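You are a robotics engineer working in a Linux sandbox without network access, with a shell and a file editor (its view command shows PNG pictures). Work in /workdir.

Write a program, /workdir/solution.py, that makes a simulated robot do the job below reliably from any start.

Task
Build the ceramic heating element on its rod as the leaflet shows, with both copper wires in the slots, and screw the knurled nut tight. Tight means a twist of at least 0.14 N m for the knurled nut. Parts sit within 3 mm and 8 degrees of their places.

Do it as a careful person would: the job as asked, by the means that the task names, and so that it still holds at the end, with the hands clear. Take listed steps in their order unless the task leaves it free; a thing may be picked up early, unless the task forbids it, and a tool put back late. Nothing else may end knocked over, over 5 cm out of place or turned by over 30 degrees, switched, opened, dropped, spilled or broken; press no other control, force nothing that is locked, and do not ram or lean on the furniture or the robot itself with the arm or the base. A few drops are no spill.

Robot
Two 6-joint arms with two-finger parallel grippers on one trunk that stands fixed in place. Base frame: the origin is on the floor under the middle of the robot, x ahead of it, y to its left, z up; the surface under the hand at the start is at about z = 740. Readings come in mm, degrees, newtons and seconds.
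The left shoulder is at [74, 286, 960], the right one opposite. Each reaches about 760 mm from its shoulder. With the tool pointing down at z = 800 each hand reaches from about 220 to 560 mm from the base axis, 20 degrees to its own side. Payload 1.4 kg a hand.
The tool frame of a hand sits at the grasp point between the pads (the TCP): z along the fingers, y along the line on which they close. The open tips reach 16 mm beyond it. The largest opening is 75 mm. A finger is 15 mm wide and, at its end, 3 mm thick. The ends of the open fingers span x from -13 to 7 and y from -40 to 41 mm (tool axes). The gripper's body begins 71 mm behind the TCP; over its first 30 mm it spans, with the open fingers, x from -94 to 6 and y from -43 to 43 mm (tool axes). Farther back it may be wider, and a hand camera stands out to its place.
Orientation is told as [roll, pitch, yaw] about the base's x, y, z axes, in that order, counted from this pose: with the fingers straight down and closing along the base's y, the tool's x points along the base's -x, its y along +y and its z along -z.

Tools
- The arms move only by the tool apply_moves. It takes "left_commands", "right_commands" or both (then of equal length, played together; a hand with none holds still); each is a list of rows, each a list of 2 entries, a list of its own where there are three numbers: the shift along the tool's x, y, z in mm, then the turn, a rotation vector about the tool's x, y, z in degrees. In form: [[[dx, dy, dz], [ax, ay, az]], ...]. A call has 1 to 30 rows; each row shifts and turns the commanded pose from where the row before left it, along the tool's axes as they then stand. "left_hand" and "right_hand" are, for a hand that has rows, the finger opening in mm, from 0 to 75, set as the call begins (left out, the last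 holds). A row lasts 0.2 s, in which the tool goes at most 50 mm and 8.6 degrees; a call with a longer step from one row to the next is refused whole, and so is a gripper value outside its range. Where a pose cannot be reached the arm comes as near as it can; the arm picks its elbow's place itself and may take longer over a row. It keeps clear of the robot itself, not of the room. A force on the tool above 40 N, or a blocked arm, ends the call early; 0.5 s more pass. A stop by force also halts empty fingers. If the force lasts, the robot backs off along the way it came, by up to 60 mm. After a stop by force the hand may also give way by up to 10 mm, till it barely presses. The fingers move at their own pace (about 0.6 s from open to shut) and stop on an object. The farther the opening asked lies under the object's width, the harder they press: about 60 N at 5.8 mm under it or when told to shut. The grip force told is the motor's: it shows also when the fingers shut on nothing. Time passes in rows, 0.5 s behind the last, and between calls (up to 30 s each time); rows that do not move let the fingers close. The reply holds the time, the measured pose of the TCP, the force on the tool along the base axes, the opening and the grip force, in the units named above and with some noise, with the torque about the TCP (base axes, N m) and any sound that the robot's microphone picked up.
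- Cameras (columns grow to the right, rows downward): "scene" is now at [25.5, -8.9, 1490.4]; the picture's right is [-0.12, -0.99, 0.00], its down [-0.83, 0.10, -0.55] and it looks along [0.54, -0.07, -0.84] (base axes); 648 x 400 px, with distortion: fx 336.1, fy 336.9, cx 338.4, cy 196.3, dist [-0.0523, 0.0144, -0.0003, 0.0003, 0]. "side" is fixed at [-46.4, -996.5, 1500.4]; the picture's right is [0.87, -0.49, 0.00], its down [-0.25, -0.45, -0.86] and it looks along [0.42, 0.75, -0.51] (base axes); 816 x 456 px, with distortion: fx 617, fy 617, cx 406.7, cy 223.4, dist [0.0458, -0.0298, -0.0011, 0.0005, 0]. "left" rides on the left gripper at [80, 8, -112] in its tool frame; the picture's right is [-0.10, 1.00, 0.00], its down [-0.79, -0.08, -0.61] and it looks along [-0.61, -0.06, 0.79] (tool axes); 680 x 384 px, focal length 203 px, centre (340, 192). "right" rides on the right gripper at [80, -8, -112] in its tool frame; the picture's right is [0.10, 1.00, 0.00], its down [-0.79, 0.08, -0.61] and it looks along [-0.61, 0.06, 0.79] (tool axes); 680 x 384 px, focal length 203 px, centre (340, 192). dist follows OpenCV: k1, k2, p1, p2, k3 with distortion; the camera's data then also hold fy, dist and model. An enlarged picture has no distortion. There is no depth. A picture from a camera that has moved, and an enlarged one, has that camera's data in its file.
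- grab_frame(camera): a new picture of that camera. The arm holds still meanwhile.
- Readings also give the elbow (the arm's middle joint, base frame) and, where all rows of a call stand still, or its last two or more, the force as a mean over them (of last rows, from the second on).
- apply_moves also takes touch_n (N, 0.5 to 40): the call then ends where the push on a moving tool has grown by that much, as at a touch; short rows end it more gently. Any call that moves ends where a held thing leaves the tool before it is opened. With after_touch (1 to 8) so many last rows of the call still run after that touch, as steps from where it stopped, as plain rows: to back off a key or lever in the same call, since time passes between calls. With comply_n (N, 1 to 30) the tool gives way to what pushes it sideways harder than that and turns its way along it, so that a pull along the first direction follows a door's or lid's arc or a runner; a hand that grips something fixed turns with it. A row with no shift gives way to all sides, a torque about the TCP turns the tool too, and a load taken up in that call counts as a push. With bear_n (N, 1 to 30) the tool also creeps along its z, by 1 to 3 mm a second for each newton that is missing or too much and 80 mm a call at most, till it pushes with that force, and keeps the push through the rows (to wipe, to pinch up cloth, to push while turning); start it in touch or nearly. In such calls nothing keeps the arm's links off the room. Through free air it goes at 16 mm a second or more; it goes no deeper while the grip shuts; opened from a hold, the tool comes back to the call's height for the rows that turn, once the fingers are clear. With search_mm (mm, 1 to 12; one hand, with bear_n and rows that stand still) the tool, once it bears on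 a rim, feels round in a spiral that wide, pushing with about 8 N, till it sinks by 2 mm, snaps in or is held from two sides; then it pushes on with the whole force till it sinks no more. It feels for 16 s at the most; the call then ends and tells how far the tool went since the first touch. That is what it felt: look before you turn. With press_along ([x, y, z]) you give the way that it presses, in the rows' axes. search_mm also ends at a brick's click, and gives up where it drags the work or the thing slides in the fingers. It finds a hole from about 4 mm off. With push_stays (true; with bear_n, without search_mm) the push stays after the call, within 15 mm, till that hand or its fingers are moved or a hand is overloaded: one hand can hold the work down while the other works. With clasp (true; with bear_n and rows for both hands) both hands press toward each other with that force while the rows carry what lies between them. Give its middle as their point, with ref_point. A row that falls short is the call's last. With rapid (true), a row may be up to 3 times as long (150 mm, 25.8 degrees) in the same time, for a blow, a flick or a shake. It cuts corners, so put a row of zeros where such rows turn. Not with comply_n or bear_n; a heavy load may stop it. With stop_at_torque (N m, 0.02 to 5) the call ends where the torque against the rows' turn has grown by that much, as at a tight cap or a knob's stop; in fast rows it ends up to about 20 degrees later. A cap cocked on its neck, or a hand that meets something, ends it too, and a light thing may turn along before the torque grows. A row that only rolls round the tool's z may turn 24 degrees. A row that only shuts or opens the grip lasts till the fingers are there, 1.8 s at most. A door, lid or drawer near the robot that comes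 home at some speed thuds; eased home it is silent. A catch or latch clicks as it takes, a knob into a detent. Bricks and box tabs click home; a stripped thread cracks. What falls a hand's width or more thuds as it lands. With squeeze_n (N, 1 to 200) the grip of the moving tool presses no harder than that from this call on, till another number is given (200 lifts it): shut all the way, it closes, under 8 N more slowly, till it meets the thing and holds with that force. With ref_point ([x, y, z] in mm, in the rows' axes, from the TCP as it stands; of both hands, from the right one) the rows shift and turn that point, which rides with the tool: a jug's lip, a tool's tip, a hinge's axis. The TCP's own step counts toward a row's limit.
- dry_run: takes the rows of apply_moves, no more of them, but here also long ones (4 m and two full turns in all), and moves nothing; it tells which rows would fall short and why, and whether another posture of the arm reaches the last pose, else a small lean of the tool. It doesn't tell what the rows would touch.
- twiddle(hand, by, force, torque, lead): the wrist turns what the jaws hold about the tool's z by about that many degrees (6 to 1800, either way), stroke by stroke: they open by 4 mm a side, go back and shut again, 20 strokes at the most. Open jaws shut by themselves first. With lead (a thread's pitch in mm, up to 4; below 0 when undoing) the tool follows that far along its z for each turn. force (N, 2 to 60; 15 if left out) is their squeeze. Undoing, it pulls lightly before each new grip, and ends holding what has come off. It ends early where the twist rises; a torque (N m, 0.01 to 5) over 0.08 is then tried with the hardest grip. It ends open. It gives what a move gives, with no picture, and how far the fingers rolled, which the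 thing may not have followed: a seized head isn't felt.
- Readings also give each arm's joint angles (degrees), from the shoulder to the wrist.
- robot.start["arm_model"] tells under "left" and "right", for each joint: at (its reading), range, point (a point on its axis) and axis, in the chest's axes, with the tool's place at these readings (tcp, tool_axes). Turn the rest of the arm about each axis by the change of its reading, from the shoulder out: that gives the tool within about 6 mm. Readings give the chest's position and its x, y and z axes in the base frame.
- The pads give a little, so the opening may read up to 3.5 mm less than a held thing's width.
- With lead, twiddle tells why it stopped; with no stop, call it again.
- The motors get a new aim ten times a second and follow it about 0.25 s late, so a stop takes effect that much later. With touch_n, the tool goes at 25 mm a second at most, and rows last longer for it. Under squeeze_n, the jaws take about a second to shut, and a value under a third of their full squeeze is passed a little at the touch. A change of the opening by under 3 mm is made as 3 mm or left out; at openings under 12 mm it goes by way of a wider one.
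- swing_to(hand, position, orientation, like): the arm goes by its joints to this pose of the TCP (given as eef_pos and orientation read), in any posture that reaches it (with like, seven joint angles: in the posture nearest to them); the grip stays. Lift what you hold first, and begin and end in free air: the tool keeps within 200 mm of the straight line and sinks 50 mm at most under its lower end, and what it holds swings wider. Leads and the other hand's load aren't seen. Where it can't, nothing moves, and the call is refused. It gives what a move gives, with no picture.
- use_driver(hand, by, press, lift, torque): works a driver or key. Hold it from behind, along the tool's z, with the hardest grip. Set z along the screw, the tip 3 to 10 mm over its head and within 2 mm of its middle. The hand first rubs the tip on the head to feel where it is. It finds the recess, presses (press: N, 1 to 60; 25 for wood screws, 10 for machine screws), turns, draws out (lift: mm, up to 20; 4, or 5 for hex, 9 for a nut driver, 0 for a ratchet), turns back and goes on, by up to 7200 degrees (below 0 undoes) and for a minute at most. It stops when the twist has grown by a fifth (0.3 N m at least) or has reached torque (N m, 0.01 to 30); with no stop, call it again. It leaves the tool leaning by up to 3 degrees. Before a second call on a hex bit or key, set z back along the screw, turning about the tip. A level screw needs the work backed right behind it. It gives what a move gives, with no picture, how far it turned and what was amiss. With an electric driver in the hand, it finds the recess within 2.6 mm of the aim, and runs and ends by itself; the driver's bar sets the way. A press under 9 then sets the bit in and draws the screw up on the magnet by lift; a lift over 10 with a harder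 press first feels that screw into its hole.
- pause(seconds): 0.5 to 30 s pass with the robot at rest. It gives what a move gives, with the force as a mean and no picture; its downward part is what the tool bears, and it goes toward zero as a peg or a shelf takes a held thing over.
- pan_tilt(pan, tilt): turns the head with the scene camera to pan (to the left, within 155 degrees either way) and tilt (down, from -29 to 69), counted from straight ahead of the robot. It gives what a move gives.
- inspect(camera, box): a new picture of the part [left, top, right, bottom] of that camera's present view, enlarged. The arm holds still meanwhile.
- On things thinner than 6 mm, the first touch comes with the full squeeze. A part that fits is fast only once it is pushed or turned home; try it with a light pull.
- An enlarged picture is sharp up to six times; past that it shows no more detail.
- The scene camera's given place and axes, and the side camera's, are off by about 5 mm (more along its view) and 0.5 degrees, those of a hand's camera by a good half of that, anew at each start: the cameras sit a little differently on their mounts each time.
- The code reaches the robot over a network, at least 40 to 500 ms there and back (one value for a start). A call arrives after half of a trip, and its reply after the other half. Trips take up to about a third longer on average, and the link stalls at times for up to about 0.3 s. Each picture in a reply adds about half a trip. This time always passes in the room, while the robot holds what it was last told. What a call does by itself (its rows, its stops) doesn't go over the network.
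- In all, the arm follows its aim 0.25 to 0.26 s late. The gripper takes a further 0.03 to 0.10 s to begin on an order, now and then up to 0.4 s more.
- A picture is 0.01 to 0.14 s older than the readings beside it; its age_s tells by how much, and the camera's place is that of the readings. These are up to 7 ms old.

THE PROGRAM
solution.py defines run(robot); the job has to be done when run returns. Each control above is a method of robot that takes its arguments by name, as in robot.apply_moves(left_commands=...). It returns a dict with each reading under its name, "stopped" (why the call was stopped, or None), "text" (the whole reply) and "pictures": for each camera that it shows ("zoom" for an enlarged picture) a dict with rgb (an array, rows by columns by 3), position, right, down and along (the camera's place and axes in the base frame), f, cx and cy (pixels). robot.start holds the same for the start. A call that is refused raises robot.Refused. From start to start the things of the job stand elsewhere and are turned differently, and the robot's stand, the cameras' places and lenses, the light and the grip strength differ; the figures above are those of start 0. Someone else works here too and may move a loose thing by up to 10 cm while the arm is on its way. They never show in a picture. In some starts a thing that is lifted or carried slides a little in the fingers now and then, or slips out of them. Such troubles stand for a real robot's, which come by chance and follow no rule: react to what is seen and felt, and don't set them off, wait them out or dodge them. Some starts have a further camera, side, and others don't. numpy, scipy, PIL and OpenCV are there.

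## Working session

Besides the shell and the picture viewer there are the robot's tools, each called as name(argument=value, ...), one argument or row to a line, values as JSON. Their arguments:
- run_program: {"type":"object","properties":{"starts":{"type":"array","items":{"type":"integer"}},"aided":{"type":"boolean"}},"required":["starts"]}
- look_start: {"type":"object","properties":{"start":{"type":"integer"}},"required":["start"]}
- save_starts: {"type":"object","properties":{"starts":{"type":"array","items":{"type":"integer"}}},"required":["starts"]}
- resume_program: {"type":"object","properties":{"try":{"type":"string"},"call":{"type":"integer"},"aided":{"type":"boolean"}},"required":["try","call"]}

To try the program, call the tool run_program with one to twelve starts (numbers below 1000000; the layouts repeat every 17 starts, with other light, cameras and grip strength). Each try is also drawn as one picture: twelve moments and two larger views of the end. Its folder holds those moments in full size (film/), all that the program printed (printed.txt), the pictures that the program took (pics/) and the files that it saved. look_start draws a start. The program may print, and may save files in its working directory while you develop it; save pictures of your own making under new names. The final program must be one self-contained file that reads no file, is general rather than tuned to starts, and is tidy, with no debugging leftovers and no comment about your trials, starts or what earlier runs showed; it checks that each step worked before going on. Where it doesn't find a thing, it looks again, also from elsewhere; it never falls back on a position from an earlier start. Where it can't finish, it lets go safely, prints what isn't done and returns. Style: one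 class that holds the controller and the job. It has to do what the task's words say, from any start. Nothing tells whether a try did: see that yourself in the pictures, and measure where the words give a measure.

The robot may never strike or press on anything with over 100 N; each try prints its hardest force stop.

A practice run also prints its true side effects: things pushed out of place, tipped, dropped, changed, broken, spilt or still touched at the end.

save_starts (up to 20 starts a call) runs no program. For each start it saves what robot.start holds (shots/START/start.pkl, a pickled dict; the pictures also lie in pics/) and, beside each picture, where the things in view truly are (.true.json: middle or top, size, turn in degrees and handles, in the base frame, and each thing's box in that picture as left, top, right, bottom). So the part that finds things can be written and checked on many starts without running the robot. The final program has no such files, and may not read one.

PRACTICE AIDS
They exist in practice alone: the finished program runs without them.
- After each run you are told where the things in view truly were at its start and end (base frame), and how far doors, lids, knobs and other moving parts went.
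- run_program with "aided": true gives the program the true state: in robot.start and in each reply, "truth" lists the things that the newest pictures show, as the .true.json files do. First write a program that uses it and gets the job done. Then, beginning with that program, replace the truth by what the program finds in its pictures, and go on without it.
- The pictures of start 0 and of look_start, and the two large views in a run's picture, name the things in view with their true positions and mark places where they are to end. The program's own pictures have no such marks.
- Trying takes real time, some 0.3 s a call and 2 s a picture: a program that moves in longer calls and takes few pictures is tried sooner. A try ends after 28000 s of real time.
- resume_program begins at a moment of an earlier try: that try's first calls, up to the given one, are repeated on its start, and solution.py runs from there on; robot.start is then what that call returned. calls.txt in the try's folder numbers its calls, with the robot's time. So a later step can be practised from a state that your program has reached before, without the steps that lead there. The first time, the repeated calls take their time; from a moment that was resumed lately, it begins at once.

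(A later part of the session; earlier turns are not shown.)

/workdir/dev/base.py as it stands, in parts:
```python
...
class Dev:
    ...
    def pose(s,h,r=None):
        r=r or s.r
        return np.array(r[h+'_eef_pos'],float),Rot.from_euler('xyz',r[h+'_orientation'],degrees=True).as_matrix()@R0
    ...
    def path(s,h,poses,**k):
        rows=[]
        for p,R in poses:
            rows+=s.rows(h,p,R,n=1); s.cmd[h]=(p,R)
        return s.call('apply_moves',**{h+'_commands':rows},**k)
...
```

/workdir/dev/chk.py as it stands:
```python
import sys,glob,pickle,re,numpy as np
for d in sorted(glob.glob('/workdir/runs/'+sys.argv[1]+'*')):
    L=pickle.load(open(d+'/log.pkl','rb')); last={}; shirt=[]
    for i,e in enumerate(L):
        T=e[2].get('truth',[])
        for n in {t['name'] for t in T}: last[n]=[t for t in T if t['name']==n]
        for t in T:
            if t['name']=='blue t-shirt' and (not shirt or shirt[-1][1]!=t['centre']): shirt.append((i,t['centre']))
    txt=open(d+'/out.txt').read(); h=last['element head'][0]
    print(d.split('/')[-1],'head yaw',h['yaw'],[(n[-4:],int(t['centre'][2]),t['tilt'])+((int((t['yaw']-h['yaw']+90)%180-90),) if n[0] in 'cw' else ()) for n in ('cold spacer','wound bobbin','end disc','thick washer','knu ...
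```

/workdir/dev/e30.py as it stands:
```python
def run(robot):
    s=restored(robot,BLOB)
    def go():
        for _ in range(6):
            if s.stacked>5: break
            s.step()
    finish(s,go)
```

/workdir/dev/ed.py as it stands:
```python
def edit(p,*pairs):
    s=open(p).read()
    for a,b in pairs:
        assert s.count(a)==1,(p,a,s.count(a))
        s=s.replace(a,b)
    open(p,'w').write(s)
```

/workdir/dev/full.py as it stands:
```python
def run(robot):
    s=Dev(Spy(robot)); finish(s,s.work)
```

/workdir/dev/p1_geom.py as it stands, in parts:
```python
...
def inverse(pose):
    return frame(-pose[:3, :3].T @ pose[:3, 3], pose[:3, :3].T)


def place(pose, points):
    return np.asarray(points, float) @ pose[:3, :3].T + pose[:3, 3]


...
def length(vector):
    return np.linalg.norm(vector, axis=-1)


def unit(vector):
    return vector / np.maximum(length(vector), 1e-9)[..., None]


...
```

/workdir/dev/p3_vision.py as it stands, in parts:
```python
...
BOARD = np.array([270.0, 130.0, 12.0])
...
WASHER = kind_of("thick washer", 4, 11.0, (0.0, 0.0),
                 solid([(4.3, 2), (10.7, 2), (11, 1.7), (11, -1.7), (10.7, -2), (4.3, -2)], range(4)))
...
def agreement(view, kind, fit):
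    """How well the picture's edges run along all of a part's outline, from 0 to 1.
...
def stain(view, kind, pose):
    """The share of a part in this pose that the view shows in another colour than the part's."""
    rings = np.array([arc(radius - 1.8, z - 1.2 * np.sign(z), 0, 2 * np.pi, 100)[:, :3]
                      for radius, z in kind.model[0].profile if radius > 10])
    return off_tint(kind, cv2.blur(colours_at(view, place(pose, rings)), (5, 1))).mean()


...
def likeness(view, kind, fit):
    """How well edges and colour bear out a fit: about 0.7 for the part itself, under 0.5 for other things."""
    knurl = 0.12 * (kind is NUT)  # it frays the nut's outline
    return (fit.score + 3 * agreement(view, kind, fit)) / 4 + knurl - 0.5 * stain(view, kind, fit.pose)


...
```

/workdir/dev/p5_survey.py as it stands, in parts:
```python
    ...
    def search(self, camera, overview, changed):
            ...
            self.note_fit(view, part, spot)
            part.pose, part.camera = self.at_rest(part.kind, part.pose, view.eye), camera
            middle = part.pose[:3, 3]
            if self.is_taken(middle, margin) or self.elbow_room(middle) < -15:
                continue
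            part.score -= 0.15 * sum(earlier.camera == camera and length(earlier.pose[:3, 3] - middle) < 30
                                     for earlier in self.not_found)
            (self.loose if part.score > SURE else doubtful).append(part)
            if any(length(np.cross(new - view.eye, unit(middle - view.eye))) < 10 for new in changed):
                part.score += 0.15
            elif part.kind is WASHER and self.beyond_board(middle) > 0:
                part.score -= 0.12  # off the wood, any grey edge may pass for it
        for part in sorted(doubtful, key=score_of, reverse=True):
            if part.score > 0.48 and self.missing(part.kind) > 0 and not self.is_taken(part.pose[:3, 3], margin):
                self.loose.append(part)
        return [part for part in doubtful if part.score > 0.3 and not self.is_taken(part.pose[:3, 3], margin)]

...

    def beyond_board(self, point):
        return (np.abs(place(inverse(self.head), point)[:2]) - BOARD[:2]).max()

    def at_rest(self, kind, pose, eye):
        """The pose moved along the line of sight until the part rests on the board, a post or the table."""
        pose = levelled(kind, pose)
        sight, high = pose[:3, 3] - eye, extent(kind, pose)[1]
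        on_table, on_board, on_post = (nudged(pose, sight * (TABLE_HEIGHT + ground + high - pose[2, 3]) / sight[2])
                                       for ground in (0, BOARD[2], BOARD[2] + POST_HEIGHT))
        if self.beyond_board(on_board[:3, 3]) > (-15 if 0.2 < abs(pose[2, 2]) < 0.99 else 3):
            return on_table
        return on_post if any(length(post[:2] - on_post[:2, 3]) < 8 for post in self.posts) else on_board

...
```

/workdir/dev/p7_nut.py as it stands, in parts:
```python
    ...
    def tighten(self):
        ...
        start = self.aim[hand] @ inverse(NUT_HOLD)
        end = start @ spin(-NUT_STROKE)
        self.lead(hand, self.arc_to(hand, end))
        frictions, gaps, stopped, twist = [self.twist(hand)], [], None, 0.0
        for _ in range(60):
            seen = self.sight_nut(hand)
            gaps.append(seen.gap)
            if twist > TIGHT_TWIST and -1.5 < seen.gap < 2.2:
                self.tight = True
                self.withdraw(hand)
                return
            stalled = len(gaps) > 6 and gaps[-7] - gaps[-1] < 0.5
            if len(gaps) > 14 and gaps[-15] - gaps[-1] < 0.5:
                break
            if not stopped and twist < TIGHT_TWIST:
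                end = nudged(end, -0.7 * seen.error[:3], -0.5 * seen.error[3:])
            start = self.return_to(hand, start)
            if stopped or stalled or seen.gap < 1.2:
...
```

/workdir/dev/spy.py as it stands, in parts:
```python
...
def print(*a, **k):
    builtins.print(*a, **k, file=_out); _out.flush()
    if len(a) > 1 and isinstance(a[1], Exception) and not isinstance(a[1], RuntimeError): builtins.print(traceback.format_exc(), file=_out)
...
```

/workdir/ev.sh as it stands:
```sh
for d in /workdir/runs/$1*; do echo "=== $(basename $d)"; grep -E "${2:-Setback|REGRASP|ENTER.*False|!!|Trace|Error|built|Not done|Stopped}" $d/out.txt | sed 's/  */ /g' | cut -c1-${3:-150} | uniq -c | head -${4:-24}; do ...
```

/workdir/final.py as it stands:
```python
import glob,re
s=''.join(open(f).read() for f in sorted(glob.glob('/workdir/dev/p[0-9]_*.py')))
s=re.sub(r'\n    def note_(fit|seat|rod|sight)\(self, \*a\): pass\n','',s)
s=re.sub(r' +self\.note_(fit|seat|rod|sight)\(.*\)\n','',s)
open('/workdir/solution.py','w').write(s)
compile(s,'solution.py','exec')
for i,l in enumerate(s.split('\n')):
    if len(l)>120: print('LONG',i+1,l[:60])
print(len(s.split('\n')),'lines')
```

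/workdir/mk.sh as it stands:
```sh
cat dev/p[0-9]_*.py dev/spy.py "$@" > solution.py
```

```bash
cd /workdir && grep -E "found thick washer 0\.(4[89]|[5-9])" runs/029_start222/out.txt | cut -c1-90; cat mos.py | head -20; ls runs/029_start222/*fither* | wc -l
```

```text
[13 718s]   found thick washer 0.51 [679. -82. 760.] tilt 48 [(467, -116, 760, -91, 45)]
[15 718s]   found thick washer 0.49 [662. -86. 778.] tilt 48 [(467, -116, 760, -91, 45)]
[22 731s]   found thick washer 0.5 [616. 181. 745.] tilt 87 [(467, -116, 760, -91, 45)]
[22 731s]   found thick washer 0.55 [680. 143. 788.] tilt 85 [(467, -116, 760, -91, 45)]
[27 731s]   found thick washer 0.5 [669. -62. 787.] tilt 38 [(467, -116, 760, -91, 45)]
[29 731s]   found thick washer 0.52 [ 561. -136.  766.] tilt 99 [(467, -116, 760, -91, 45)
[29 731s]   found thick washer 0.51 [ 578. -169.  775.] tilt 99 [(467, -116, 760, -91, 45)
[29 731s]   found thick washer 0.48 [543. -99. 749.] tilt 81 [(467, -116, 760, -91, 45)]
[29 731s]   found thick washer 0.52 [ 593. -198.  780.] tilt 99 [(467, -116, 760, -91, 45)
[29 731s]   found thick washer 0.52 [681. -96. 777.] tilt 38 [(467, -116, 760, -91, 45)]
[52 758s]   found thick washer 0.5 [679. -82. 760.] tilt 48 [(467, -116, 760, -91, 45)]
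[53 758s]   found thick washer 0.52 [662. -95. 778.] tilt 48 [(467, -116, 760, -91, 45)]
[53 758s]   found thick washer 0.53 [675. 206. 786.] tilt 83 [(467, -116, 760, -91, 45)]
[59 772s]   found thick washer 0.49 [708. 131. 750.] tilt 38 [(467, -116, 760, -91, 45)]
[63 772s]   found thick washer 0.49 [673. 214. 786.] tilt 92 [(467, -116, 760, -91, 45)]
[67 772s]   found thick washer 0.49 [ 557. -128.  768.] tilt 81 [(467, -116, 760, -91, 45)
[68 772s]   found thick washer 0.52 [ 569. -145.  758.] tilt 99 [(467, -116, 760, -91, 45)
[69 772s]   found thick washer 0.48 [ 589. -185.  768.] tilt 99 [(467, -116, 760, -91, 45)
[91 800s]   found thick washer 0.52 [ 678. -100.  760.] tilt 48 [(467, -116, 760, -91, 45)
[91 800s]   found thick washer 0.49 [662. -82. 778.] tilt 48 [(467, -116, 760, -91, 45)]
[93 800s]   found thick washer 0.5 [ 680. -101.  757.] tilt 48 [(467, -116, 760, -91, 45)]
[97 814s]   found thick washer 0.48 [708. 131. 750.] tilt 39 [(467, -116, 760, -91, 45)]
[101 814s]   found thick washer 0.52 [680. 144. 789.] tilt 86 [(467, -116, 760, -91, 45)]
[105 814s]   found thick washer 0.5 [668. -59. 787.] tilt 38 [(467, -116, 760, -91, 45)]
[108 814s]   found thick washer 0.52 [ 573. -162.  781.] tilt 99 [(467, -116, 760, -91, 45
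[109 814s]   found thick washer 0.52 [ 550. -119.  777.] tilt 99 [(467, -116, 760, -91, 45
[129 843s]   found thick washer 0.48 [661. -94. 779.] tilt 48 [(467, -116, 760, -91, 45)]
[131 843s]   found thick washer 0.52 [679. -84. 760.] tilt 48 [(467, -116, 760, -91, 45)]
[139 856s]   found thick washer 0.51 [707. 126. 751.] tilt 38 [(467, -116, 760, -91, 45)]
[143 856s]   found thick washer 0.53 [679. 140. 788.] tilt 85 [(467, -116, 760, -91, 45)]
[144 856s]   found thick washer 0.58 [673. 214. 786.] tilt 92 [(467, -116, 760, -91, 45)]
[144 856s]   found thick washer 0.49 [668. -61. 787.] tilt 38 [(467, -116, 760, -91, 45)]
[147 856s]   found thick washer 0.52 [681. -71. 777.] tilt 38 [(467, -116, 760, -91, 45)]
[147 856s]   found thick washer 0.52 [ 571. -162.  772.] tilt 99 [(467, -116, 760, -91, 45
[147 856s]   found thick washer 0.53 [ 562. -150.  783.] tilt 99 [(467, -116, 760, -91, 45
[148 856s]   found thick washer 0.5 [672. 134. 779.] tilt 37 [(467, -116, 760, -91, 45)]
[154 873s]   found thick washer 0.66 [ 439. -121.  766.] tilt 49 [(467, -116, 760, -91, 45
[156 873s]   found thick washer 0.49 [630. -91. 763.] tilt 44 [(467, -116, 760, -91, 45)]
[156 873s]   found thick washer 0.51 [641. -89. 752.] tilt 44 [(467, -116, 760, -91, 45)]
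[157 873s]   found thick washer 0.49 [621. -82. 772.] tilt 45 [(467, -116, 760, -91, 45)]
[157 873s]   found thick washer 0.48 [572. 124. 754.] tilt 81 [(467, -116, 760, -91, 45)]
[159 873s]   found thick washer 0.55 [ 612. -187.  791.] tilt 84 [(467, -116, 760, -91, 45
[160 873s]   found thick washer 0.48 [ 640. -183.  783.] tilt 96 [(467, -116, 760, -91, 45
[160 873s]   found thick washer 0.48 [ 660. -178.  772.] tilt 96 [(467, -116, 760, -91, 45
import sys,cv2,numpy as np
def mosaic(files,out,cols=2,scale=1.0,gamma=1.0):
    ims=[cv2.imread(f) if isinstance(f,str) else f for f in files]
    if gamma!=1: ims=[(255*(i/255.)**gamma).astype(np.uint8) for i in ims]
    h=max(i.shape[0] for i in ims); w=max(i.shape[1] for i in ims)
    ims=[cv2.copyMakeBorder(i,0,h-i.shape[0],0,w-i.shape[1],cv2.BORDER_CONSTANT) for i in ims]
    for f,i in zip(files,ims):
        if isinstance(f,str): cv2.putText(i,f.split('/')[-1][:-4],(3,14),0,0.5,(0,255,255),1)
    while len(ims)%cols: ims.append(np.zeros_like(ims[0]))
    m=np.vstack([np.hstack(ims[i:i+cols]) for i in range(0,len(ims),cols)])
    if scale!=1: m=cv2.resize(m,None,fx=scale,fy=scale,interpolation=cv2.INTER_CUBIC if scale>1 else cv2.INTER_AREA)
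    cv2.imwrite(out,m)
if __name__=='__main__':
    mosaic(sys.argv[5:],sys.argv[1],int(sys.argv[2]),float(sys.argv[3]),float(sys.argv[4]))
53
```

```bash
cd /workdir && d=runs/029_start222; python3 mos.py pics/m1.png 3 0.55 1 $d/v0029_fither.jpg $d/v0068_fither.jpg $d/v0154_fither.jpg $d/v0156_fither.jpg $d/v0159_fither.jpg $d/v0144_fither.jpg
```

```text
(no output)
```

View /workdir/pics/m1.png

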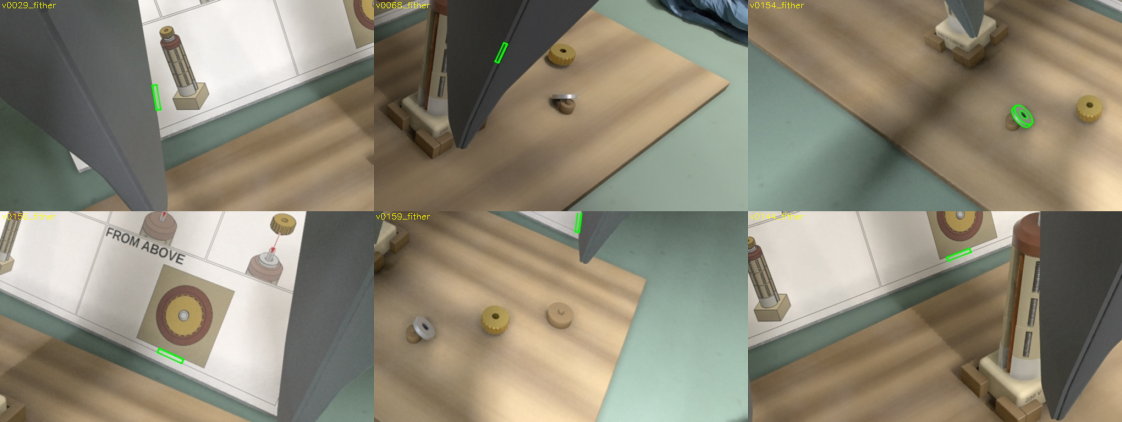

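```bash
cd /workdir && python3 - <<'E'
import sys; sys.path.insert(0,'dev')
from ed import edit
edit('dev/p5_survey.py',
('''            if any(length(np.cross(new - view.eye, unit(middle - view.eye))) < 10 for new in changed):
                part.score += 0.15
            elif part.kind is WASHER and self.beyond_board(middle) > 0:
                part.score -= 0.12  # off the wood, any grey edge may pass for it
''','''            part.score += 0.15 * any(length(np.cross(new - view.eye, unit(middle - view.eye))) < 10 for new in changed)
'''),
('''    def beyond_board(self, point):
        return (np.abs(place(inverse(self.head), point)[:2]) - BOARD[:2]).max()

''',''),
('''        if self.beyond_board(on_board[:3, 3]) > (''','''        beyond = (np.abs(place(inverse(self.head), on_board[:3, 3])[:2]) - BOARD[:2]).max()
        if beyond > ('''))
edit('dev/p3_vision.py',
('''    return (fit.score + 3 * agreement(view, kind, fit)) / 4 + knurl - 0.5 * stain(view, kind, fit.pose)
''','''    edge_on = kind is WASHER and abs(unit(fit.pose[:3, 3] - view.eye) @ fit.pose[:3, 2]) < 0.2  # like any two lines
    return (fit.score + 3 * agreement(view, kind, fit)) / 4 + knurl - 0.2 * edge_on - 0.5 * stain(view, kind, fit.pose)
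'''))
E
python3 final.py; sh mk.sh dev/blob.py dev/e30.py
```

```text
1549 lines
```

resume_program(
  try="028_start222",
  call=476,
  aided=true,
)

```text
start 222: the program ran to its end; ended at 817 s after 78 calls; force stops 0; side effects: ce bobbin1 was dropped, not set down; ce bobbin0 was dropped, not set down; ce spacer was dropped, not set down; picture: runs/030_start222/film.png
truly, at the start (base frame, mm): cold spacer middle [503.0, 117.0, 763.0], turned 6.0 degrees; wound bobbin middle [411.0, 176.0, 766.0], turned 101.0 degrees; wound bobbin middle [479.0, 189.0, 766.0], turned 7.0 degrees; wound bobbin middle [569.0, -74.0, 766.0], turned -65.0 degrees; end disc middle [550.0, -210.0, 767.0], turned -90.0 degrees; thick washer middle [460.0, -110.0, 763.0], turned -90.0 degrees; knurled nut middle [509.0, -163.0, 759.0], turned -168.0 degrees; blue t-shirt middle [472.0, -448.0, 784.0], its own corners (two of the hem, then the upper outer ends) [[378.0, -456.0, 743.0], [482.0, -429.0, 742.0], [391.0, -576.0, 752.0], [403.0, -388.0, 741.0]], the middle of its top edge [582.0, -479.0, 744.0], 12% lying open; element head middle [520.0, 0.0, 833.0], turned -90.0 degrees; element kit board middle [520.0, 0.0, 754.0], turned -90.0 degrees; folded blue t-shirt middle [381.0, -802.0, 769.0], turned -89.0 degrees; folded blue t-shirt middle [387.0, -798.0, 749.0], turned -91.0 degrees
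truly, at the end (base frame, mm): cold spacer middle [521.0, -1.0, 789.0], turned 92.0 degrees; wound bobbin middle [520.0, 0.0, 814.0], turned 90.0 degrees; wound bobbin middle [520.0, -1.0, 870.0], turned 89.0 degrees; wound bobbin middle [520.0, -1.0, 842.0], turned -91.0 degrees; end disc middle [520.0, -1.0, 890.0], turned -4.0 degrees; thick washer middle [520.0, 0.0, 898.0], turned -18.0 degrees; knurled nut middle [509.0, -163.0, 759.0], turned -168.0 degrees; blue t-shirt middle [472.0, -447.0, 781.0], its own corners (two of the hem, then the upper outer ends) [[378.0, -456.0, 743.0], [482.0, -428.0, 742.0], [392.0, -577.0, 752.0], [402.0, -388.0, 741.0]], the middle of its top edge [582.0, -480.0, 744.0], 12% lying open
```

```bash
cd /workdir && sh ev.sh 030 "Setback|SURVEY|PLAN|SEAT|found|SET D|ENTER" 150 40
```

```text
=== 030_start222
      1 [7 718s] found thick washer 0.47 [ 464. -125. 765.] tilt 133 [(467, -116, 760, -91, 45)]
      1 [11 718s] found knurled nut 0.75 [ 507. -173. 762.] tilt 4 [(509, -163, 759, -168, 0)]
      1 [11 718s] found thick washer 0.46 [ 463. -125. 768.] tilt 133 [(467, -116, 760, -91, 45)]
      1 [39 748s] found thick washer 0.63 [ 439. -121. 765.] tilt 48 [(467, -116, 760, -91, 45)]
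      1 [40 748s] found thick washer 0.5 [ 434. -126. 777.] tilt 96 [(467, -116, 760, -91, 45)]
      1 [41 748s] found thick washer 0.49 [728. -20. 785.] tilt 102 [(467, -116, 760, -91, 45)]
      1 [43 748s] found thick washer 0.4 [ 612. -185. 792.] tilt 84 [(467, -116, 760, -91, 45)]
      1 [45 748s] SURVEY [(' nut', 509, -174, 759), ('sher', 441, -119, 762)]
      1 [46 748s] PLAN thick washer [ 441. -119. 762.] right direct yaw 0 lean 0 cost 0.5 [ 3. -0. 10.] 1.8
      1 [74 811s] ENTER thick washer True [ -1.7 2.2 -10.3]
      1 [78 817s] SEAT thick washer 0.56 off 4.6 [ 2.9 2.8 2.3 -0.8 -3.6 0.1] [(520, 0, 898, -18, 0)] [(520, 0, 833, -90, 0)]
```

```bash
cd /workdir && python3 - <<'E'
import sys; sys.path.insert(0,'dev')
from ed import edit
edit('dev/p7_nut.py',
('''                self.tight = True
''','''                print(f"The nut is seated and withstands a twist of {twist:.2f} N m.")
                self.tight = True
'''))
E
python3 final.py; sh mk.sh dev/full.py
```

```text
1550 lines
```

run_program(
  starts=[238,241,242,243,245,246,247,248,249,251,252,254],
  aided=true,
)

```text
start 238: the program ran to its end; ended at 874 s after 555 calls; force stops 0; side effects: none; picture: runs/031_start238/film.png
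truly, at the start (base frame, mm): cold spacer middle [382.0, 55.0, 760.0], turned 141.0 degrees; wound bobbin middle [493.0, 160.0, 766.0], turned -31.0 degrees; wound bobbin middle [571.0, -28.0, 766.0], turned 73.0 degrees; wound bobbin middle [686.0, -137.0, 757.0], turned -87.0 degrees; end disc middle [550.0, -310.0, 767.0], turned -90.0 degrees; thick washer middle [460.0, -210.0, 763.0], turned -90.0 degrees; knurled nut middle [396.0, -57.0, 759.0], turned -78.0 degrees; element head middle [520.0, -100.0, 833.0], turned -90.0 degrees; element kit board middle [520.0, -100.0, 754.0], turned -90.0 degrees; blue t-shirt middle [472.0, -548.0, 784.0], its own corners (two of the hem, then the upper outer ends) [[378.0, -556.0, 743.0], [482.0, -529.0, 742.0], [391.0, -676.0, 752.0], [403.0, -488.0, 741.0]], the middle of its top edge [582.0, -579.0, 744.0], 12% lying open
truly, at the end (base frame, mm): cold spacer middle [520.0, -100.0, 789.0], turned -92.0 degrees; wound bobbin middle [520.0, -101.0, 814.0], turned -93.0 degrees; wound bobbin middle [520.0, -101.0, 842.0], turned 88.0 degrees; wound bobbin middle [520.0, -101.0, 870.0], turned -92.0 degrees; end disc middle [520.0, -100.0, 890.0], turned -2.0 degrees; thick washer middle [520.0, -100.0, 898.0], turned -169.0 degrees; knurled nut middle [520.0, -100.0, 908.0], turned -88.0 degrees; blue t-shirt middle [472.0, -548.0, 784.0], its own corners (two of the hem, then the upper outer ends) [[378.0, -556.0, 743.0], [482.0, -529.0, 742.0], [391.0, -676.0, 752.0], [403.0, -488.0, 741.0]], the middle of its top edge [582.0, -579.0, 744.0], 12% lying open

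start 241: the program ran to its end; ended at 894 s after 500 calls; force stops 0; side effects: none; picture: runs/031_start241/film.png
truly, at the start (base frame, mm): cold spacer middle [624.0, -198.0, 763.0], turned -177.0 degrees; wound bobbin middle [472.0, 154.0, 766.0], turned 71.0 degrees; wound bobbin middle [408.0, 180.0, 766.0], turned -130.0 degrees; wound bobbin middle [525.0, 188.0, 766.0], turned -2.0 degrees; end disc middle [550.0, -210.0, 767.0], turned -90.0 degrees; thick washer middle [460.0, -110.0, 763.0], turned -90.0 degrees; knurled nut middle [372.0, -66.0, 747.0], turned 1.0 degrees; blue t-shirt middle [472.0, -448.0, 784.0], its own corners (two of the hem, then the upper outer ends) [[378.0, -456.0, 743.0], [482.0, -429.0, 742.0], [391.0, -576.0, 752.0], [403.0, -388.0, 741.0]], the middle of its top edge [582.0, -479.0, 744.0], 12% lying open; element head middle [520.0, 0.0, 833.0], turned -90.0 degrees; element kit board middle [520.0, 0.0, 754.0], turned -90.0 degrees
truly, at the end (base frame, mm): cold spacer middle [521.0, -1.0, 789.0], turned -93.0 degrees; wound bobbin middle [520.0, 0.0, 842.0], turned 87.0 degrees; wound bobbin middle [520.0, 0.0, 814.0], turned -93.0 degrees; wound bobbin middle [520.0, 0.0, 870.0], turned -89.0 degrees; end disc middle [520.0, 0.0, 890.0], turned -26.0 degrees; thick washer middle [519.0, 0.0, 898.0], turned -147.0 degrees; knurled nut middle [520.0, 0.0, 908.0], turned -3.0 degrees; blue t-shirt middle [472.0, -448.0, 784.0], its own corners (two of the hem, then the upper outer ends) [[378.0, -456.0, 743.0], [482.0, -429.0, 742.0], [391.0, -576.0, 752.0], [403.0, -388.0, 741.0]], the middle of its top edge [582.0, -479.0, 744.0], 12% lying open

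start 242: the program ran to its end; ended at 1148 s after 577 calls; force stops 0; side effects: none; picture: runs/031_start242/film.png
truly, at the start (base frame, mm): cold spacer middle [569.0, -308.0, 751.0], turned -11.0 degrees; wound bobbin middle [573.0, -81.0, 766.0], turned 169.0 degrees; wound bobbin middle [461.0, 229.0, 766.0], turned -165.0 degrees; wound bobbin middle [584.0, 214.0, 766.0], turned 56.0 degrees; end disc middle [550.0, -210.0, 767.0], turned -90.0 degrees; thick washer middle [460.0, -110.0, 763.0], turned -90.0 degrees; knurled nut middle [370.0, -33.0, 747.0], turned 41.0 degrees; blue t-shirt middle [472.0, -448.0, 784.0], its own corners (two of the hem, then the upper outer ends) [[378.0, -456.0, 743.0], [482.0, -429.0, 742.0], [391.0, -576.0, 752.0], [403.0, -388.0, 741.0]], the middle of its top edge [582.0, -479.0, 744.0], 12% lying open; folded blue t-shirt middle [381.0, -802.0, 769.0], turned -89.0 degrees; folded blue t-shirt middle [387.0, -798.0, 749.0], turned -91.0 degrees
truly, at the end (base frame, mm): cold spacer middle [520.0, -1.0, 789.0], turned 92.0 degrees; wound bobbin middle [521.0, -1.0, 870.0], turned 89.0 degrees; wound bobbin middle [520.0, -1.0, 842.0], turned 89.0 degrees; wound bobbin middle [520.0, -1.0, 814.0], turned 92.0 degrees; end disc middle [521.0, -1.0, 890.0], turned 11.0 degrees; thick washer middle [520.0, -1.0, 898.0], turned -138.0 degrees; knurled nut middle [520.0, 0.0, 908.0], turned 101.0 degrees; blue t-shirt middle [472.0, -448.0, 784.0], its own corners (two of the hem, then the upper outer ends) [[378.0, -456.0, 743.0], [482.0, -429.0, 742.0], [391.0, -576.0, 752.0], [403.0, -388.0, 741.0]], the middle of its top edge [582.0, -479.0, 744.0], 12% lying open

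start 243: the program ran to its end; ended at 934 s after 570 calls; force stops 0; side effects: none; picture: runs/031_start243/film.png
truly, at the start (base frame, mm): cold spacer middle [567.0, -76.0, 763.0], turned 77.0 degrees; wound bobbin middle [467.0, 259.0, 766.0], turned 63.0 degrees; wound bobbin middle [535.0, 290.0, 754.0], turned 109.0 degrees; wound bobbin middle [620.0, 64.0, 766.0], turned 128.0 degrees; end disc middle [550.0, -210.0, 767.0], turned -90.0 degrees; thick washer middle [460.0, -110.0, 763.0], turned -90.0 degrees; knurled nut middle [505.0, -90.0, 759.0], turned 41.0 degrees; element head middle [520.0, 0.0, 833.0], turned -90.0 degrees; element kit board middle [520.0, 0.0, 754.0], turned -90.0 degrees; blue t-shirt middle [472.0, -448.0, 784.0], its own corners (two of the hem, then the upper outer ends) [[378.0, -456.0, 743.0], [482.0, -429.0, 742.0], [391.0, -576.0, 752.0], [403.0, -388.0, 741.0]], the middle of its top edge [582.0, -479.0, 744.0], 12% lying open
truly, at the end (base frame, mm): cold spacer middle [520.0, -1.0, 789.0], turned 88.0 degrees; wound bobbin middle [520.0, 0.0, 814.0], turned 89.0 degrees; wound bobbin middle [520.0, 0.0, 870.0], turned 89.0 degrees; wound bobbin middle [520.0, 0.0, 842.0], turned 89.0 degrees; end disc middle [520.0, 0.0, 890.0], turned -95.0 degrees; thick washer middle [520.0, 0.0, 898.0], turned -71.0 degrees; knurled nut middle [520.0, 0.0, 908.0], turned 82.0 degrees; blue t-shirt middle [472.0, -448.0, 784.0], its own corners (two of the hem, then the upper outer ends) [[378.0, -456.0, 743.0], [482.0, -429.0, 742.0], [391.0, -576.0, 752.0], [403.0, -388.0, 741.0]], the middle of its top edge [582.0, -479.0, 744.0], 12% lying open

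start 245: the program ran to its end; ended at 850 s after 506 calls; force stops 0; side effects: none; picture: runs/031_start245/film.png
truly, at the start (base frame, mm): cold spacer middle [630.0, 21.0, 763.0], turned -130.0 degrees; wound bobbin middle [638.0, -77.0, 766.0], turned 67.0 degrees; wound bobbin middle [430.0, 197.0, 766.0], turned -140.0 degrees; wound bobbin middle [539.0, 85.0, 766.0], turned -39.0 degrees; end disc middle [550.0, -210.0, 767.0], turned -90.0 degrees; thick washer middle [460.0, -110.0, 763.0], turned -90.0 degrees; knurled nut middle [402.0, -158.0, 759.0], turned 49.0 degrees; blue t-shirt middle [472.0, -448.0, 784.0], its own corners (two of the hem, then the upper outer ends) [[378.0, -456.0, 743.0], [482.0, -429.0, 742.0], [391.0, -576.0, 752.0], [403.0, -388.0, 741.0]], the middle of its top edge [582.0, -479.0, 744.0], 12% lying open; folded blue t-shirt middle [381.0, -802.0, 769.0], turned -89.0 degrees; folded blue t-shirt middle [387.0, -798.0, 749.0], turned -91.0 degrees
truly, at the end (base frame, mm): cold spacer middle [520.0, 0.0, 789.0], turned -94.0 degrees; wound bobbin middle [520.0, 0.0, 814.0], turned 95.0 degrees; wound bobbin middle [520.0, 0.0, 842.0], turned -92.0 degrees; wound bobbin middle [520.0, 0.0, 870.0], turned -91.0 degrees; end disc middle [519.0, 0.0, 890.0], turned 10.0 degrees; thick washer middle [519.0, 0.0, 898.0], turned -40.0 degrees; knurled nut middle [520.0, 0.0, 908.0], turned 50.0 degrees; blue t-shirt middle [472.0, -448.0, 784.0], its own corners (two of the hem, then the upper outer ends) [[378.0, -456.0, 743.0], [482.0, -429.0, 742.0], [391.0, -576.0, 752.0], [403.0, -388.0, 741.0]], the middle of its top edge [582.0, -479.0, 744.0], 12% lying open

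start 246: the program ran to its end; ended at 861 s after 547 calls; force stops 0; side effects: none; picture: runs/031_start246/film.png
truly, at the start (base frame, mm): cold spacer middle [631.0, 189.0, 763.0], turned 15.0 degrees; wound bobbin middle [552.0, 241.0, 766.0], turned 51.0 degrees; wound bobbin middle [540.0, 125.0, 766.0], turned 151.0 degrees; wound bobbin middle [447.0, 208.0, 766.0], turned -11.0 degrees; end disc middle [550.0, -210.0, 767.0], turned -90.0 degrees; thick washer middle [460.0, -110.0, 763.0], turned -90.0 degrees; knurled nut middle [400.0, 37.0, 759.0], turned -75.0 degrees; blue t-shirt middle [472.0, -448.0, 784.0], its own corners (two of the hem, then the upper outer ends) [[378.0, -456.0, 743.0], [482.0, -429.0, 742.0], [391.0, -576.0, 752.0], [403.0, -388.0, 741.0]], the middle of its top edge [582.0, -479.0, 744.0], 12% lying open; folded blue t-shirt middle [381.0, -802.0, 769.0], turned -89.0 degrees; folded blue t-shirt middle [387.0, -798.0, 749.0], turned -91.0 degrees
truly, at the end (base frame, mm): cold spacer middle [520.0, -1.0, 789.0], turned 90.0 degrees; wound bobbin middle [519.0, -1.0, 842.0], turned 88.0 degrees; wound bobbin middle [520.0, -1.0, 870.0], turned -88.0 degrees; wound bobbin middle [519.0, -1.0, 814.0], turned -92.0 degrees; end disc middle [520.0, -1.0, 890.0], turned -99.0 degrees; thick washer middle [520.0, -1.0, 898.0], turned -119.0 degrees; knurled nut middle [520.0, 0.0, 908.0], turned 37.0 degrees; blue t-shirt middle [472.0, -448.0, 784.0], its own corners (two of the hem, then the upper outer ends) [[378.0, -456.0, 743.0], [482.0, -429.0, 742.0], [391.0, -576.0, 752.0], [403.0, -388.0, 741.0]], the middle of its top edge [582.0, -479.0, 744.0], 12% lying open

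start 247: the program ran to its end; ended at 1165 s after 559 calls; force stops 0; side effects: none; picture: runs/031_start247/film.png
truly, at the start (base frame, mm): cold spacer middle [415.0, 204.0, 763.0], turned 168.0 degrees; wound bobbin middle [639.0, 39.0, 766.0], turned 137.0 degrees; wound bobbin middle [401.0, 139.0, 766.0], turned 95.0 degrees; wound bobbin middle [622.0, -62.0, 766.0], turned 75.0 degrees; end disc middle [550.0, -160.0, 767.0], turned -90.0 degrees; thick washer middle [460.0, -60.0, 763.0], turned -90.0 degrees; knurled nut middle [466.0, -231.0, 749.0], turned -84.0 degrees; element head middle [520.0, 50.0, 833.0], turned -90.0 degrees; element kit board middle [520.0, 50.0, 754.0], turned -90.0 degrees; blue t-shirt middle [472.0, -398.0, 784.0], its own corners (two of the hem, then the upper outer ends) [[378.0, -406.0, 743.0], [482.0, -379.0, 742.0], [391.0, -526.0, 752.0], [403.0, -338.0, 741.0]], the middle of its top edge [582.0, -429.0, 744.0], 12% lying open
truly, at the end (base frame, mm): cold spacer middle [520.0, 50.0, 789.0], turned -90.0 degrees; wound bobbin middle [519.0, 50.0, 870.0], turned 86.0 degrees; wound bobbin middle [519.0, 50.0, 814.0], turned 94.0 degrees; wound bobbin middle [519.0, 49.0, 842.0], turned 88.0 degrees; end disc middle [519.0, 49.0, 890.0], turned -39.0 degrees; thick washer middle [519.0, 49.0, 898.0], turned -155.0 degrees; knurled nut middle [520.0, 49.0, 908.0], turned 51.0 degrees; blue t-shirt middle [472.0, -398.0, 784.0], its own corners (two of the hem, then the upper outer ends) [[378.0, -406.0, 743.0], [482.0, -379.0, 742.0], [391.0, -526.0, 752.0], [403.0, -338.0, 741.0]], the middle of its top edge [582.0, -429.0, 744.0], 12% lying open

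start 248: the program ran to its end; ended at 910 s after 566 calls; force stops 0; side effects: none; picture: runs/031_start248/film.png
truly, at the start (base frame, mm): cold spacer middle [493.0, 83.0, 763.0], turned -6.0 degrees; wound bobbin middle [515.0, 283.0, 761.0], turned 55.0 degrees; wound bobbin middle [485.0, 183.0, 766.0], turned 21.0 degrees; wound bobbin middle [619.0, 214.0, 766.0], turned -43.0 degrees; end disc middle [550.0, -210.0, 767.0], turned -90.0 degrees; thick washer middle [460.0, -110.0, 763.0], turned -90.0 degrees; knurled nut middle [436.0, 20.0, 759.0], turned 94.0 degrees; element head middle [520.0, 0.0, 833.0], turned -90.0 degrees; element kit board middle [520.0, 0.0, 754.0], turned -90.0 degrees; blue t-shirt middle [472.0, -448.0, 784.0], its own corners (two of the hem, then the upper outer ends) [[378.0, -456.0, 743.0], [482.0, -429.0, 742.0], [391.0, -576.0, 752.0], [403.0, -388.0, 741.0]], the middle of its top edge [582.0, -479.0, 744.0], 12% lying open
truly, at the end (base frame, mm): cold spacer middle [520.0, -1.0, 789.0], turned 89.0 degrees; wound bobbin middle [521.0, 0.0, 870.0], turned 91.0 degrees; wound bobbin middle [520.0, 0.0, 814.0], turned 90.0 degrees; wound bobbin middle [520.0, -1.0, 842.0], turned -89.0 degrees; end disc middle [521.0, 0.0, 890.0], turned 9.0 degrees; thick washer middle [521.0, -1.0, 898.0], turned -138.0 degrees; knurled nut middle [520.0, 0.0, 908.0], turned 91.0 degrees; blue t-shirt middle [472.0, -448.0, 784.0], its own corners (two of the hem, then the upper outer ends) [[378.0, -456.0, 743.0], [482.0, -429.0, 742.0], [391.0, -576.0, 752.0], [403.0, -388.0, 741.0]], the middle of its top edge [582.0, -479.0, 744.0], 12% lying open

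start 249: the program ran to its end; ended at 807 s after 530 calls; force stops 0; side effects: none; picture: runs/031_start249/film.png
truly, at the start (base frame, mm): cold spacer middle [567.0, -207.0, 763.0], turned -16.0 degrees; wound bobbin middle [453.0, 157.0, 766.0], turned 130.0 degrees; wound bobbin middle [376.0, 120.0, 761.0], turned -122.0 degrees; wound bobbin middle [634.0, 117.0, 766.0], turned 152.0 degrees; end disc middle [550.0, -260.0, 767.0], turned -90.0 degrees; thick washer middle [460.0, -160.0, 763.0], turned -90.0 degrees; knurled nut middle [391.0, -80.0, 759.0], turned -35.0 degrees; blue t-shirt middle [472.0, -498.0, 784.0], its own corners (two of the hem, then the upper outer ends) [[378.0, -506.0, 743.0], [482.0, -479.0, 742.0], [391.0, -626.0, 752.0], [403.0, -438.0, 741.0]], the middle of its top edge [582.0, -529.0, 744.0], 12% lying open; folded blue t-shirt middle [381.0, -852.0, 769.0], turned -89.0 degrees; folded blue t-shirt middle [387.0, -848.0, 749.0], turned -91.0 degrees
truly, at the end (base frame, mm): cold spacer middle [520.0, -50.0, 789.0], turned -90.0 degrees; wound bobbin middle [519.0, -50.0, 814.0], turned 87.0 degrees; wound bobbin middle [519.0, -50.0, 842.0], turned 87.0 degrees; wound bobbin middle [519.0, -50.0, 870.0], turned 89.0 degrees; end disc middle [520.0, -51.0, 890.0], turned -96.0 degrees; thick washer middle [520.0, -51.0, 898.0], turned -151.0 degrees; knurled nut middle [520.0, -50.0, 908.0], turned 62.0 degrees; blue t-shirt middle [472.0, -498.0, 784.0], its own corners (two of the hem, then the upper outer ends) [[378.0, -506.0, 743.0], [482.0, -479.0, 742.0], [391.0, -626.0, 752.0], [403.0, -438.0, 741.0]], the middle of its top edge [582.0, -529.0, 744.0], 12% lying open

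start 251: the program ran to its end; ended at 1003 s after 517 calls; force stops 0; side effects: none; picture: runs/031_start251/film.png
truly, at the start (base frame, mm): cold spacer middle [539.0, 53.0, 763.0], turned 151.0 degrees; wound bobbin middle [508.0, 248.0, 754.0], turned -55.0 degrees; wound bobbin middle [415.0, 189.0, 766.0], turned -143.0 degrees; wound bobbin middle [639.0, -60.0, 766.0], turned 45.0 degrees; end disc middle [550.0, -260.0, 767.0], turned -90.0 degrees; thick washer middle [460.0, -160.0, 763.0], turned -90.0 degrees; knurled nut middle [505.0, -177.0, 759.0], turned 180.0 degrees; blue t-shirt middle [472.0, -498.0, 784.0], its own corners (two of the hem, then the upper outer ends) [[378.0, -506.0, 743.0], [482.0, -479.0, 742.0], [391.0, -626.0, 752.0], [403.0, -438.0, 741.0]], the middle of its top edge [582.0, -529.0, 744.0], 12% lying open; element head middle [520.0, -50.0, 833.0], turned -90.0 degrees; element kit board middle [520.0, -50.0, 754.0], turned -90.0 degrees
truly, at the end (base frame, mm): cold spacer middle [521.0, -50.0, 789.0], turned 89.0 degrees; wound bobbin middle [521.0, -50.0, 842.0], turned -93.0 degrees; wound bobbin middle [520.0, -51.0, 814.0], turned 87.0 degrees; wound bobbin middle [520.0, -50.0, 870.0], turned -93.0 degrees; end disc middle [519.0, -50.0, 890.0], turned -104.0 degrees; thick washer middle [519.0, -50.0, 898.0], turned -112.0 degrees; knurled nut middle [520.0, -50.0, 908.0], turned 151.0 degrees; blue t-shirt middle [472.0, -498.0, 784.0], its own corners (two of the hem, then the upper outer ends) [[378.0, -506.0, 743.0], [482.0, -479.0, 742.0], [391.0, -626.0, 752.0], [403.0, -438.0, 741.0]], the middle of its top edge [582.0, -529.0, 744.0], 12% lying open

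start 252: the program ran to its end; ended at 1271 s after 699 calls; force stops 0; side effects: none; picture: runs/031_start252/film.png
truly, at the start (base frame, mm): cold spacer middle [582.0, 95.0, 763.0], turned 87.0 degrees; wound bobbin middle [632.0, 46.0, 766.0], turned 94.0 degrees; wound bobbin middle [465.0, 260.0, 766.0], turned -172.0 degrees; wound bobbin middle [560.0, 293.0, 754.0], turned 68.0 degrees; end disc middle [550.0, -210.0, 767.0], turned -90.0 degrees; thick washer middle [460.0, -110.0, 763.0], turned -90.0 degrees; knurled nut middle [361.0, -113.0, 747.0], turned -15.0 degrees; blue t-shirt middle [472.0, -448.0, 784.0], its own corners (two of the hem, then the upper outer ends) [[378.0, -456.0, 743.0], [482.0, -429.0, 742.0], [391.0, -576.0, 752.0], [403.0, -388.0, 741.0]], the middle of its top edge [582.0, -479.0, 744.0], 12% lying open; folded blue t-shirt middle [381.0, -802.0, 769.0], turned -89.0 degrees; folded blue t-shirt middle [387.0, -798.0, 749.0], turned -91.0 degrees
truly, at the end (base frame, mm): cold spacer middle [519.0, -1.0, 789.0], turned 90.0 degrees; wound bobbin middle [520.0, 0.0, 814.0], turned 89.0 degrees; wound bobbin middle [519.0, 0.0, 842.0], turned 89.0 degrees; wound bobbin middle [520.0, 0.0, 870.0], turned 89.0 degrees; end disc middle [520.0, -1.0, 890.0], turned -64.0 degrees; thick washer middle [520.0, -1.0, 898.0], turned -50.0 degrees; knurled nut middle [520.0, -1.0, 908.0], turned 64.0 degrees; blue t-shirt middle [472.0, -448.0, 784.0], its own corners (two of the hem, then the upper outer ends) [[378.0, -456.0, 743.0], [482.0, -429.0, 742.0], [391.0, -576.0, 752.0], [403.0, -388.0, 741.0]], the middle of its top edge [582.0, -479.0, 744.0], 12% lying open

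start 254: the program ran to its end; ended at 1362 s after 803 calls; force stops 0; side effects: none; picture: runs/031_start254/film.png
truly, at the start (base frame, mm): cold spacer middle [659.0, 27.0, 759.0], turned -62.0 degrees; wound bobbin middle [554.0, 206.0, 766.0], turned -111.0 degrees; wound bobbin middle [399.0, 154.0, 766.0], turned 72.0 degrees; wound bobbin middle [468.0, 249.0, 754.0], turned -129.0 degrees; end disc middle [550.0, -260.0, 767.0], turned -90.0 degrees; thick washer middle [460.0, -160.0, 763.0], turned -90.0 degrees; knurled nut middle [496.0, -330.0, 752.0], turned -4.0 degrees; blue t-shirt middle [472.0, -498.0, 784.0], its own corners (two of the hem, then the upper outer ends) [[378.0, -506.0, 743.0], [482.0, -479.0, 742.0], [391.0, -626.0, 752.0], [403.0, -438.0, 741.0]], the middle of its top edge [582.0, -529.0, 744.0], 12% lying open; folded blue t-shirt middle [381.0, -852.0, 769.0], turned -89.0 degrees; folded blue t-shirt middle [387.0, -848.0, 749.0], turned -91.0 degrees
truly, at the end (base frame, mm): cold spacer middle [520.0, -51.0, 789.0], turned -90.0 degrees; wound bobbin middle [520.0, -50.0, 842.0], turned -91.0 degrees; wound bobbin middle [520.0, -50.0, 814.0], turned 88.0 degrees; wound bobbin middle [519.0, -50.0, 870.0], turned 89.0 degrees; end disc middle [519.0, -50.0, 890.0], turned 5.0 degrees; thick washer middle [519.0, -50.0, 898.0], turned -95.0 degrees; knurled nut middle [520.0, -50.0, 908.0], turned 16.0 degrees; blue t-shirt middle [472.0, -498.0, 783.0], its own corners (two of the hem, then the upper outer ends) [[378.0, -506.0, 743.0], [482.0, -479.0, 742.0], [391.0, -626.0, 752.0], [403.0, -438.0, 741.0]], the middle of its top edge [582.0, -529.0, 744.0], 12% lying open
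```

```bash
cd /workdir; python3 dev/chk.py 031; sh ev.sh 031
```

```text
031_start238 head yaw -91.0 [(acer,789,0,-1),(bbin,814,0,-2),(bbin,842,0,-1),(bbin,870,180,-1),(disc,890,0),(sher,898,0),( nut,908,0)] ['0.33'] []
031_start241 head yaw -91.0 [(acer,789,0,-2),(bbin,842,0,-2),(bbin,814,0,-2),(bbin,870,0,2),(disc,890,0),(sher,898,0),( nut,908,0)] ['0.47'] []
031_start242 head yaw -91.0 [(acer,789,0,3),(bbin,870,0,0),(bbin,842,0,0),(bbin,814,0,3),(disc,890,0),(sher,898,0),( nut,908,0)] ['0.39'] []
031_start243 head yaw -91.0 [(acer,789,0,-1),(bbin,814,0,0),(bbin,870,0,0),(bbin,842,0,0),(disc,890,0),(sher,898,0),( nut,908,0)] ['0.35'] []
031_start245 head yaw -91.0 [(acer,789,0,-3),(bbin,814,0,6),(bbin,842,0,-1),(bbin,870,0,0),(disc,890,0),(sher,898,0),( nut,908,0)] ['0.39'] []
031_start246 head yaw -91.0 [(acer,789,0,1),(bbin,842,0,-1),(bbin,870,0,3),(bbin,814,0,-1),(disc,890,0),(sher,898,0),( nut,908,0)] ['0.43'] []
031_start247 head yaw -91.0 [(acer,789,0,1),(bbin,870,0,-3),(bbin,814,0,5),(bbin,842,0,-1),(disc,890,0),(sher,898,0),( nut,908,0)] ['0.35'] []
031_start248 head yaw -91.0 [(acer,789,0,0),(bbin,870,0,2),(bbin,814,0,1),(bbin,842,0,2),(disc,890,0),(sher,898,0),( nut,908,0)] ['0.36'] []
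031_start249 head yaw -91.0 [(acer,789,0,1),(bbin,814,0,-2),(bbin,842,0,-2),(bbin,870,0,0),(disc,890,0),(sher,898,0),( nut,908,0)] ['0.42'] []
031_start251 head yaw -91.0 [(acer,789,0,0),(bbin,842,0,-2),(bbin,814,0,-2),(bbin,870,0,-2),(disc,890,0),(sher,898,0),( nut,908,0)] ['0.37'] []
031_start252 head yaw -91.0 [(acer,789,0,1),(bbin,814,0,0),(bbin,842,0,0),(bbin,870,0,0),(disc,890,0),(sher,898,0),( nut,908,0)] ['0.35'] []
031_start254 head yaw -91.0 [(acer,789,0,1),(bbin,842,0,0),(bbin,814,0,-1),(bbin,870,180,0),(disc,890,0),(sher,898,0),( nut,908,0)] ['0.35'] [(422, [0.0, 1.0, -1.0]), (426, [0.0, 0.0, -1.0]), (427, [0.0, 1.0, -1.0])]
=== 031_start238
      1 [157 274s] PLAN wound bobbin [ 679. -131. 758.] right REGRASP yaw 20 lean 46 cost 15.1 [ 4. 0. 12.] 1.2
      1 The element is built and its nut is tight.
=== 031_start241
      1 The element is built and its nut is tight.
=== 031_start242
      1 [56 109s] ENTER cold spacer False [-1.6 2.8 2.8]
      1 [76 160s] ENTER cold spacer False [-3.7 2.1 2. ]
      1 [92 196s] ENTER cold spacer False [-4. 4.2 2.7]
      1 The element is built and its nut is tight.
=== 031_start243
      1 [146 254s] PLAN wound bobbin [530. 291. 754.] left REGRASP yaw 0 lean 0 cost 7.0 [ 3. 0. 10.] 6.3
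      1 Setback: the wound bobbin is not where it was
      1 The element is built and its nut is tight.
=== 031_start245
      1 Setback: the wound bobbin is not where it was
      1 The element is built and its nut is tight.
=== 031_start246
      1  !! stopped 157 apply_moves stopped in row 7 (left hand): the held thing left the tool; the commanded pose is now the measured one
      1  !! sound 157 heard: thud
      1 Setback: stopped in row 7 (left hand): the held thing left the tool; the commanded pose is now the measured one
      1 The element is built and its nut is tight.
=== 031_start247
      1 [100 217s] ENTER wound bobbin False [-4.6 4.5 -1.3]
      1 The element is built and its nut is tight.
=== 031_start248
      1 [146 259s] PLAN wound bobbin [521. 285. 761.] left REGRASP yaw 0 lean 0 cost 7.5 [ 3. 0. 10.] 7.0
      1 The element is built and its nut is tight.
=== 031_start249
      1  !! stopped 39 apply_moves stopped in row 5 (right hand): the held thing left the tool; the commanded pose is now the measured one
      1 Setback: stopped in row 5 (right hand): the held thing left the tool; the commanded pose is now the measured one
      1 The element is built and its nut is tight.
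=== 031_start251
      1 [151 322s] PLAN wound bobbin [639. -62. 766.] right REGRASP yaw 35 lean 42 cost 7.4 [ 3. 0. 10.] 2.6
      1 The element is built and its nut is tight.
=== 031_start252
      1 [144 282s] PLAN wound bobbin [564. 292. 754.] left REGRASP yaw 76 lean 42 cost 8.4 [ 4. 0. 12.] 4.1
      1  !! stopped 155 apply_moves stopped in row 5 (left hand): the held thing left the tool; the commanded pose is now the measured one
      1 Setback: stopped in row 5 (left hand): the held thing left the tool; the commanded pose is now the measured one
      1 [173 320s] PLAN wound bobbin [559. 294. 754.] left REGRASP yaw 0 lean 0 cost 10.6 [ 3. 0. 10.] 5.9
      1 Setback: the wound bobbin is not where it was
      1  !! stopped 315 apply_moves stopped in row 6 (left hand): the held thing left the tool; the commanded pose is now the measured one
      1  !! sound 315 heard: thud
      1 Setback: stopped in row 6 (left hand): the held thing left the tool; the commanded pose is now the measured one
      1 [332 643s] PLAN knurled nut [332. -24. 747.] left REGRASP yaw -21 lean 50 cost 37.1 [ 3. -0. 13.] 7.7
      1 [379 708s] PLAN knurled nut [514. 217. 765.] left REGRASP yaw 0 lean 0 cost 17.0 [ 1. -0. 10.] 3.8
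      1 [422 766s] PLAN knurled nut [502. 211. 765.] left REGRASP yaw -36 lean 46 cost 9.2 [ 3. -0. 13.] 3.3
      1 The element is built and its nut is tight.
=== 031_start254
      1 [34 63s] PLAN cold spacer [650. 31. 759.] left REGRASP yaw -25 lean 50 cost 10.9 [ 4. 0. 12.] 1.9
      1 [38 72s] PLAN cold spacer [647. 33. 759.] left REGRASP yaw -25 lean 50 cost 14.3 [ 4. 0. 12.] 3.0
      1 [191 341s] PLAN wound bobbin [461. 255. 754.] left REGRASP yaw 0 lean 0 cost 9.0 [ 3. 0. 10.] 6.8
      1  !! stopped 243 apply_moves stopped in row 7 (left hand): the held thing left the tool; the commanded pose is now the measured one
      1  !! sound 243 heard: thud
      1 Setback: stopped in row 7 (left hand): the held thing left the tool; the commanded pose is now the measured one
      1 [264 426s] PLAN wound bobbin [509. 137. 770.] left REGRASP yaw -69 lean 46 cost 8.7 [ 3. 0. 10.] 6.6
      1 [335 644s] ENTER wound bobbin False [ -1.1 -2. -12.3]
      1 [443 836s] ENTER knurled nut False [ 0.6 6.6 -7.5]
      1 Setback: the knurled nut sits badly in the fingers
      1 [473 858s] PLAN knurled nut [ 456. -261. 765.] right REGRASP yaw 0 lean 0 cost 17.0 [ 1. 0. 10.] 3.4
      1 [513 908s] PLAN knurled nut [ 454. -258. 765.] right REGRASP yaw -36 lean 55 cost 8.0 [ 3. 0. 13.] 3.0
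      1  !! stopped 526 apply_moves stopped in row 3 (right hand): the held thing left the tool; the commanded pose is now the measured one
      1 Setback: stopped in row 3 (right hand): the held thing left the tool; the commanded pose is now the measured one
      1 The element is built and its nut is tight.
```

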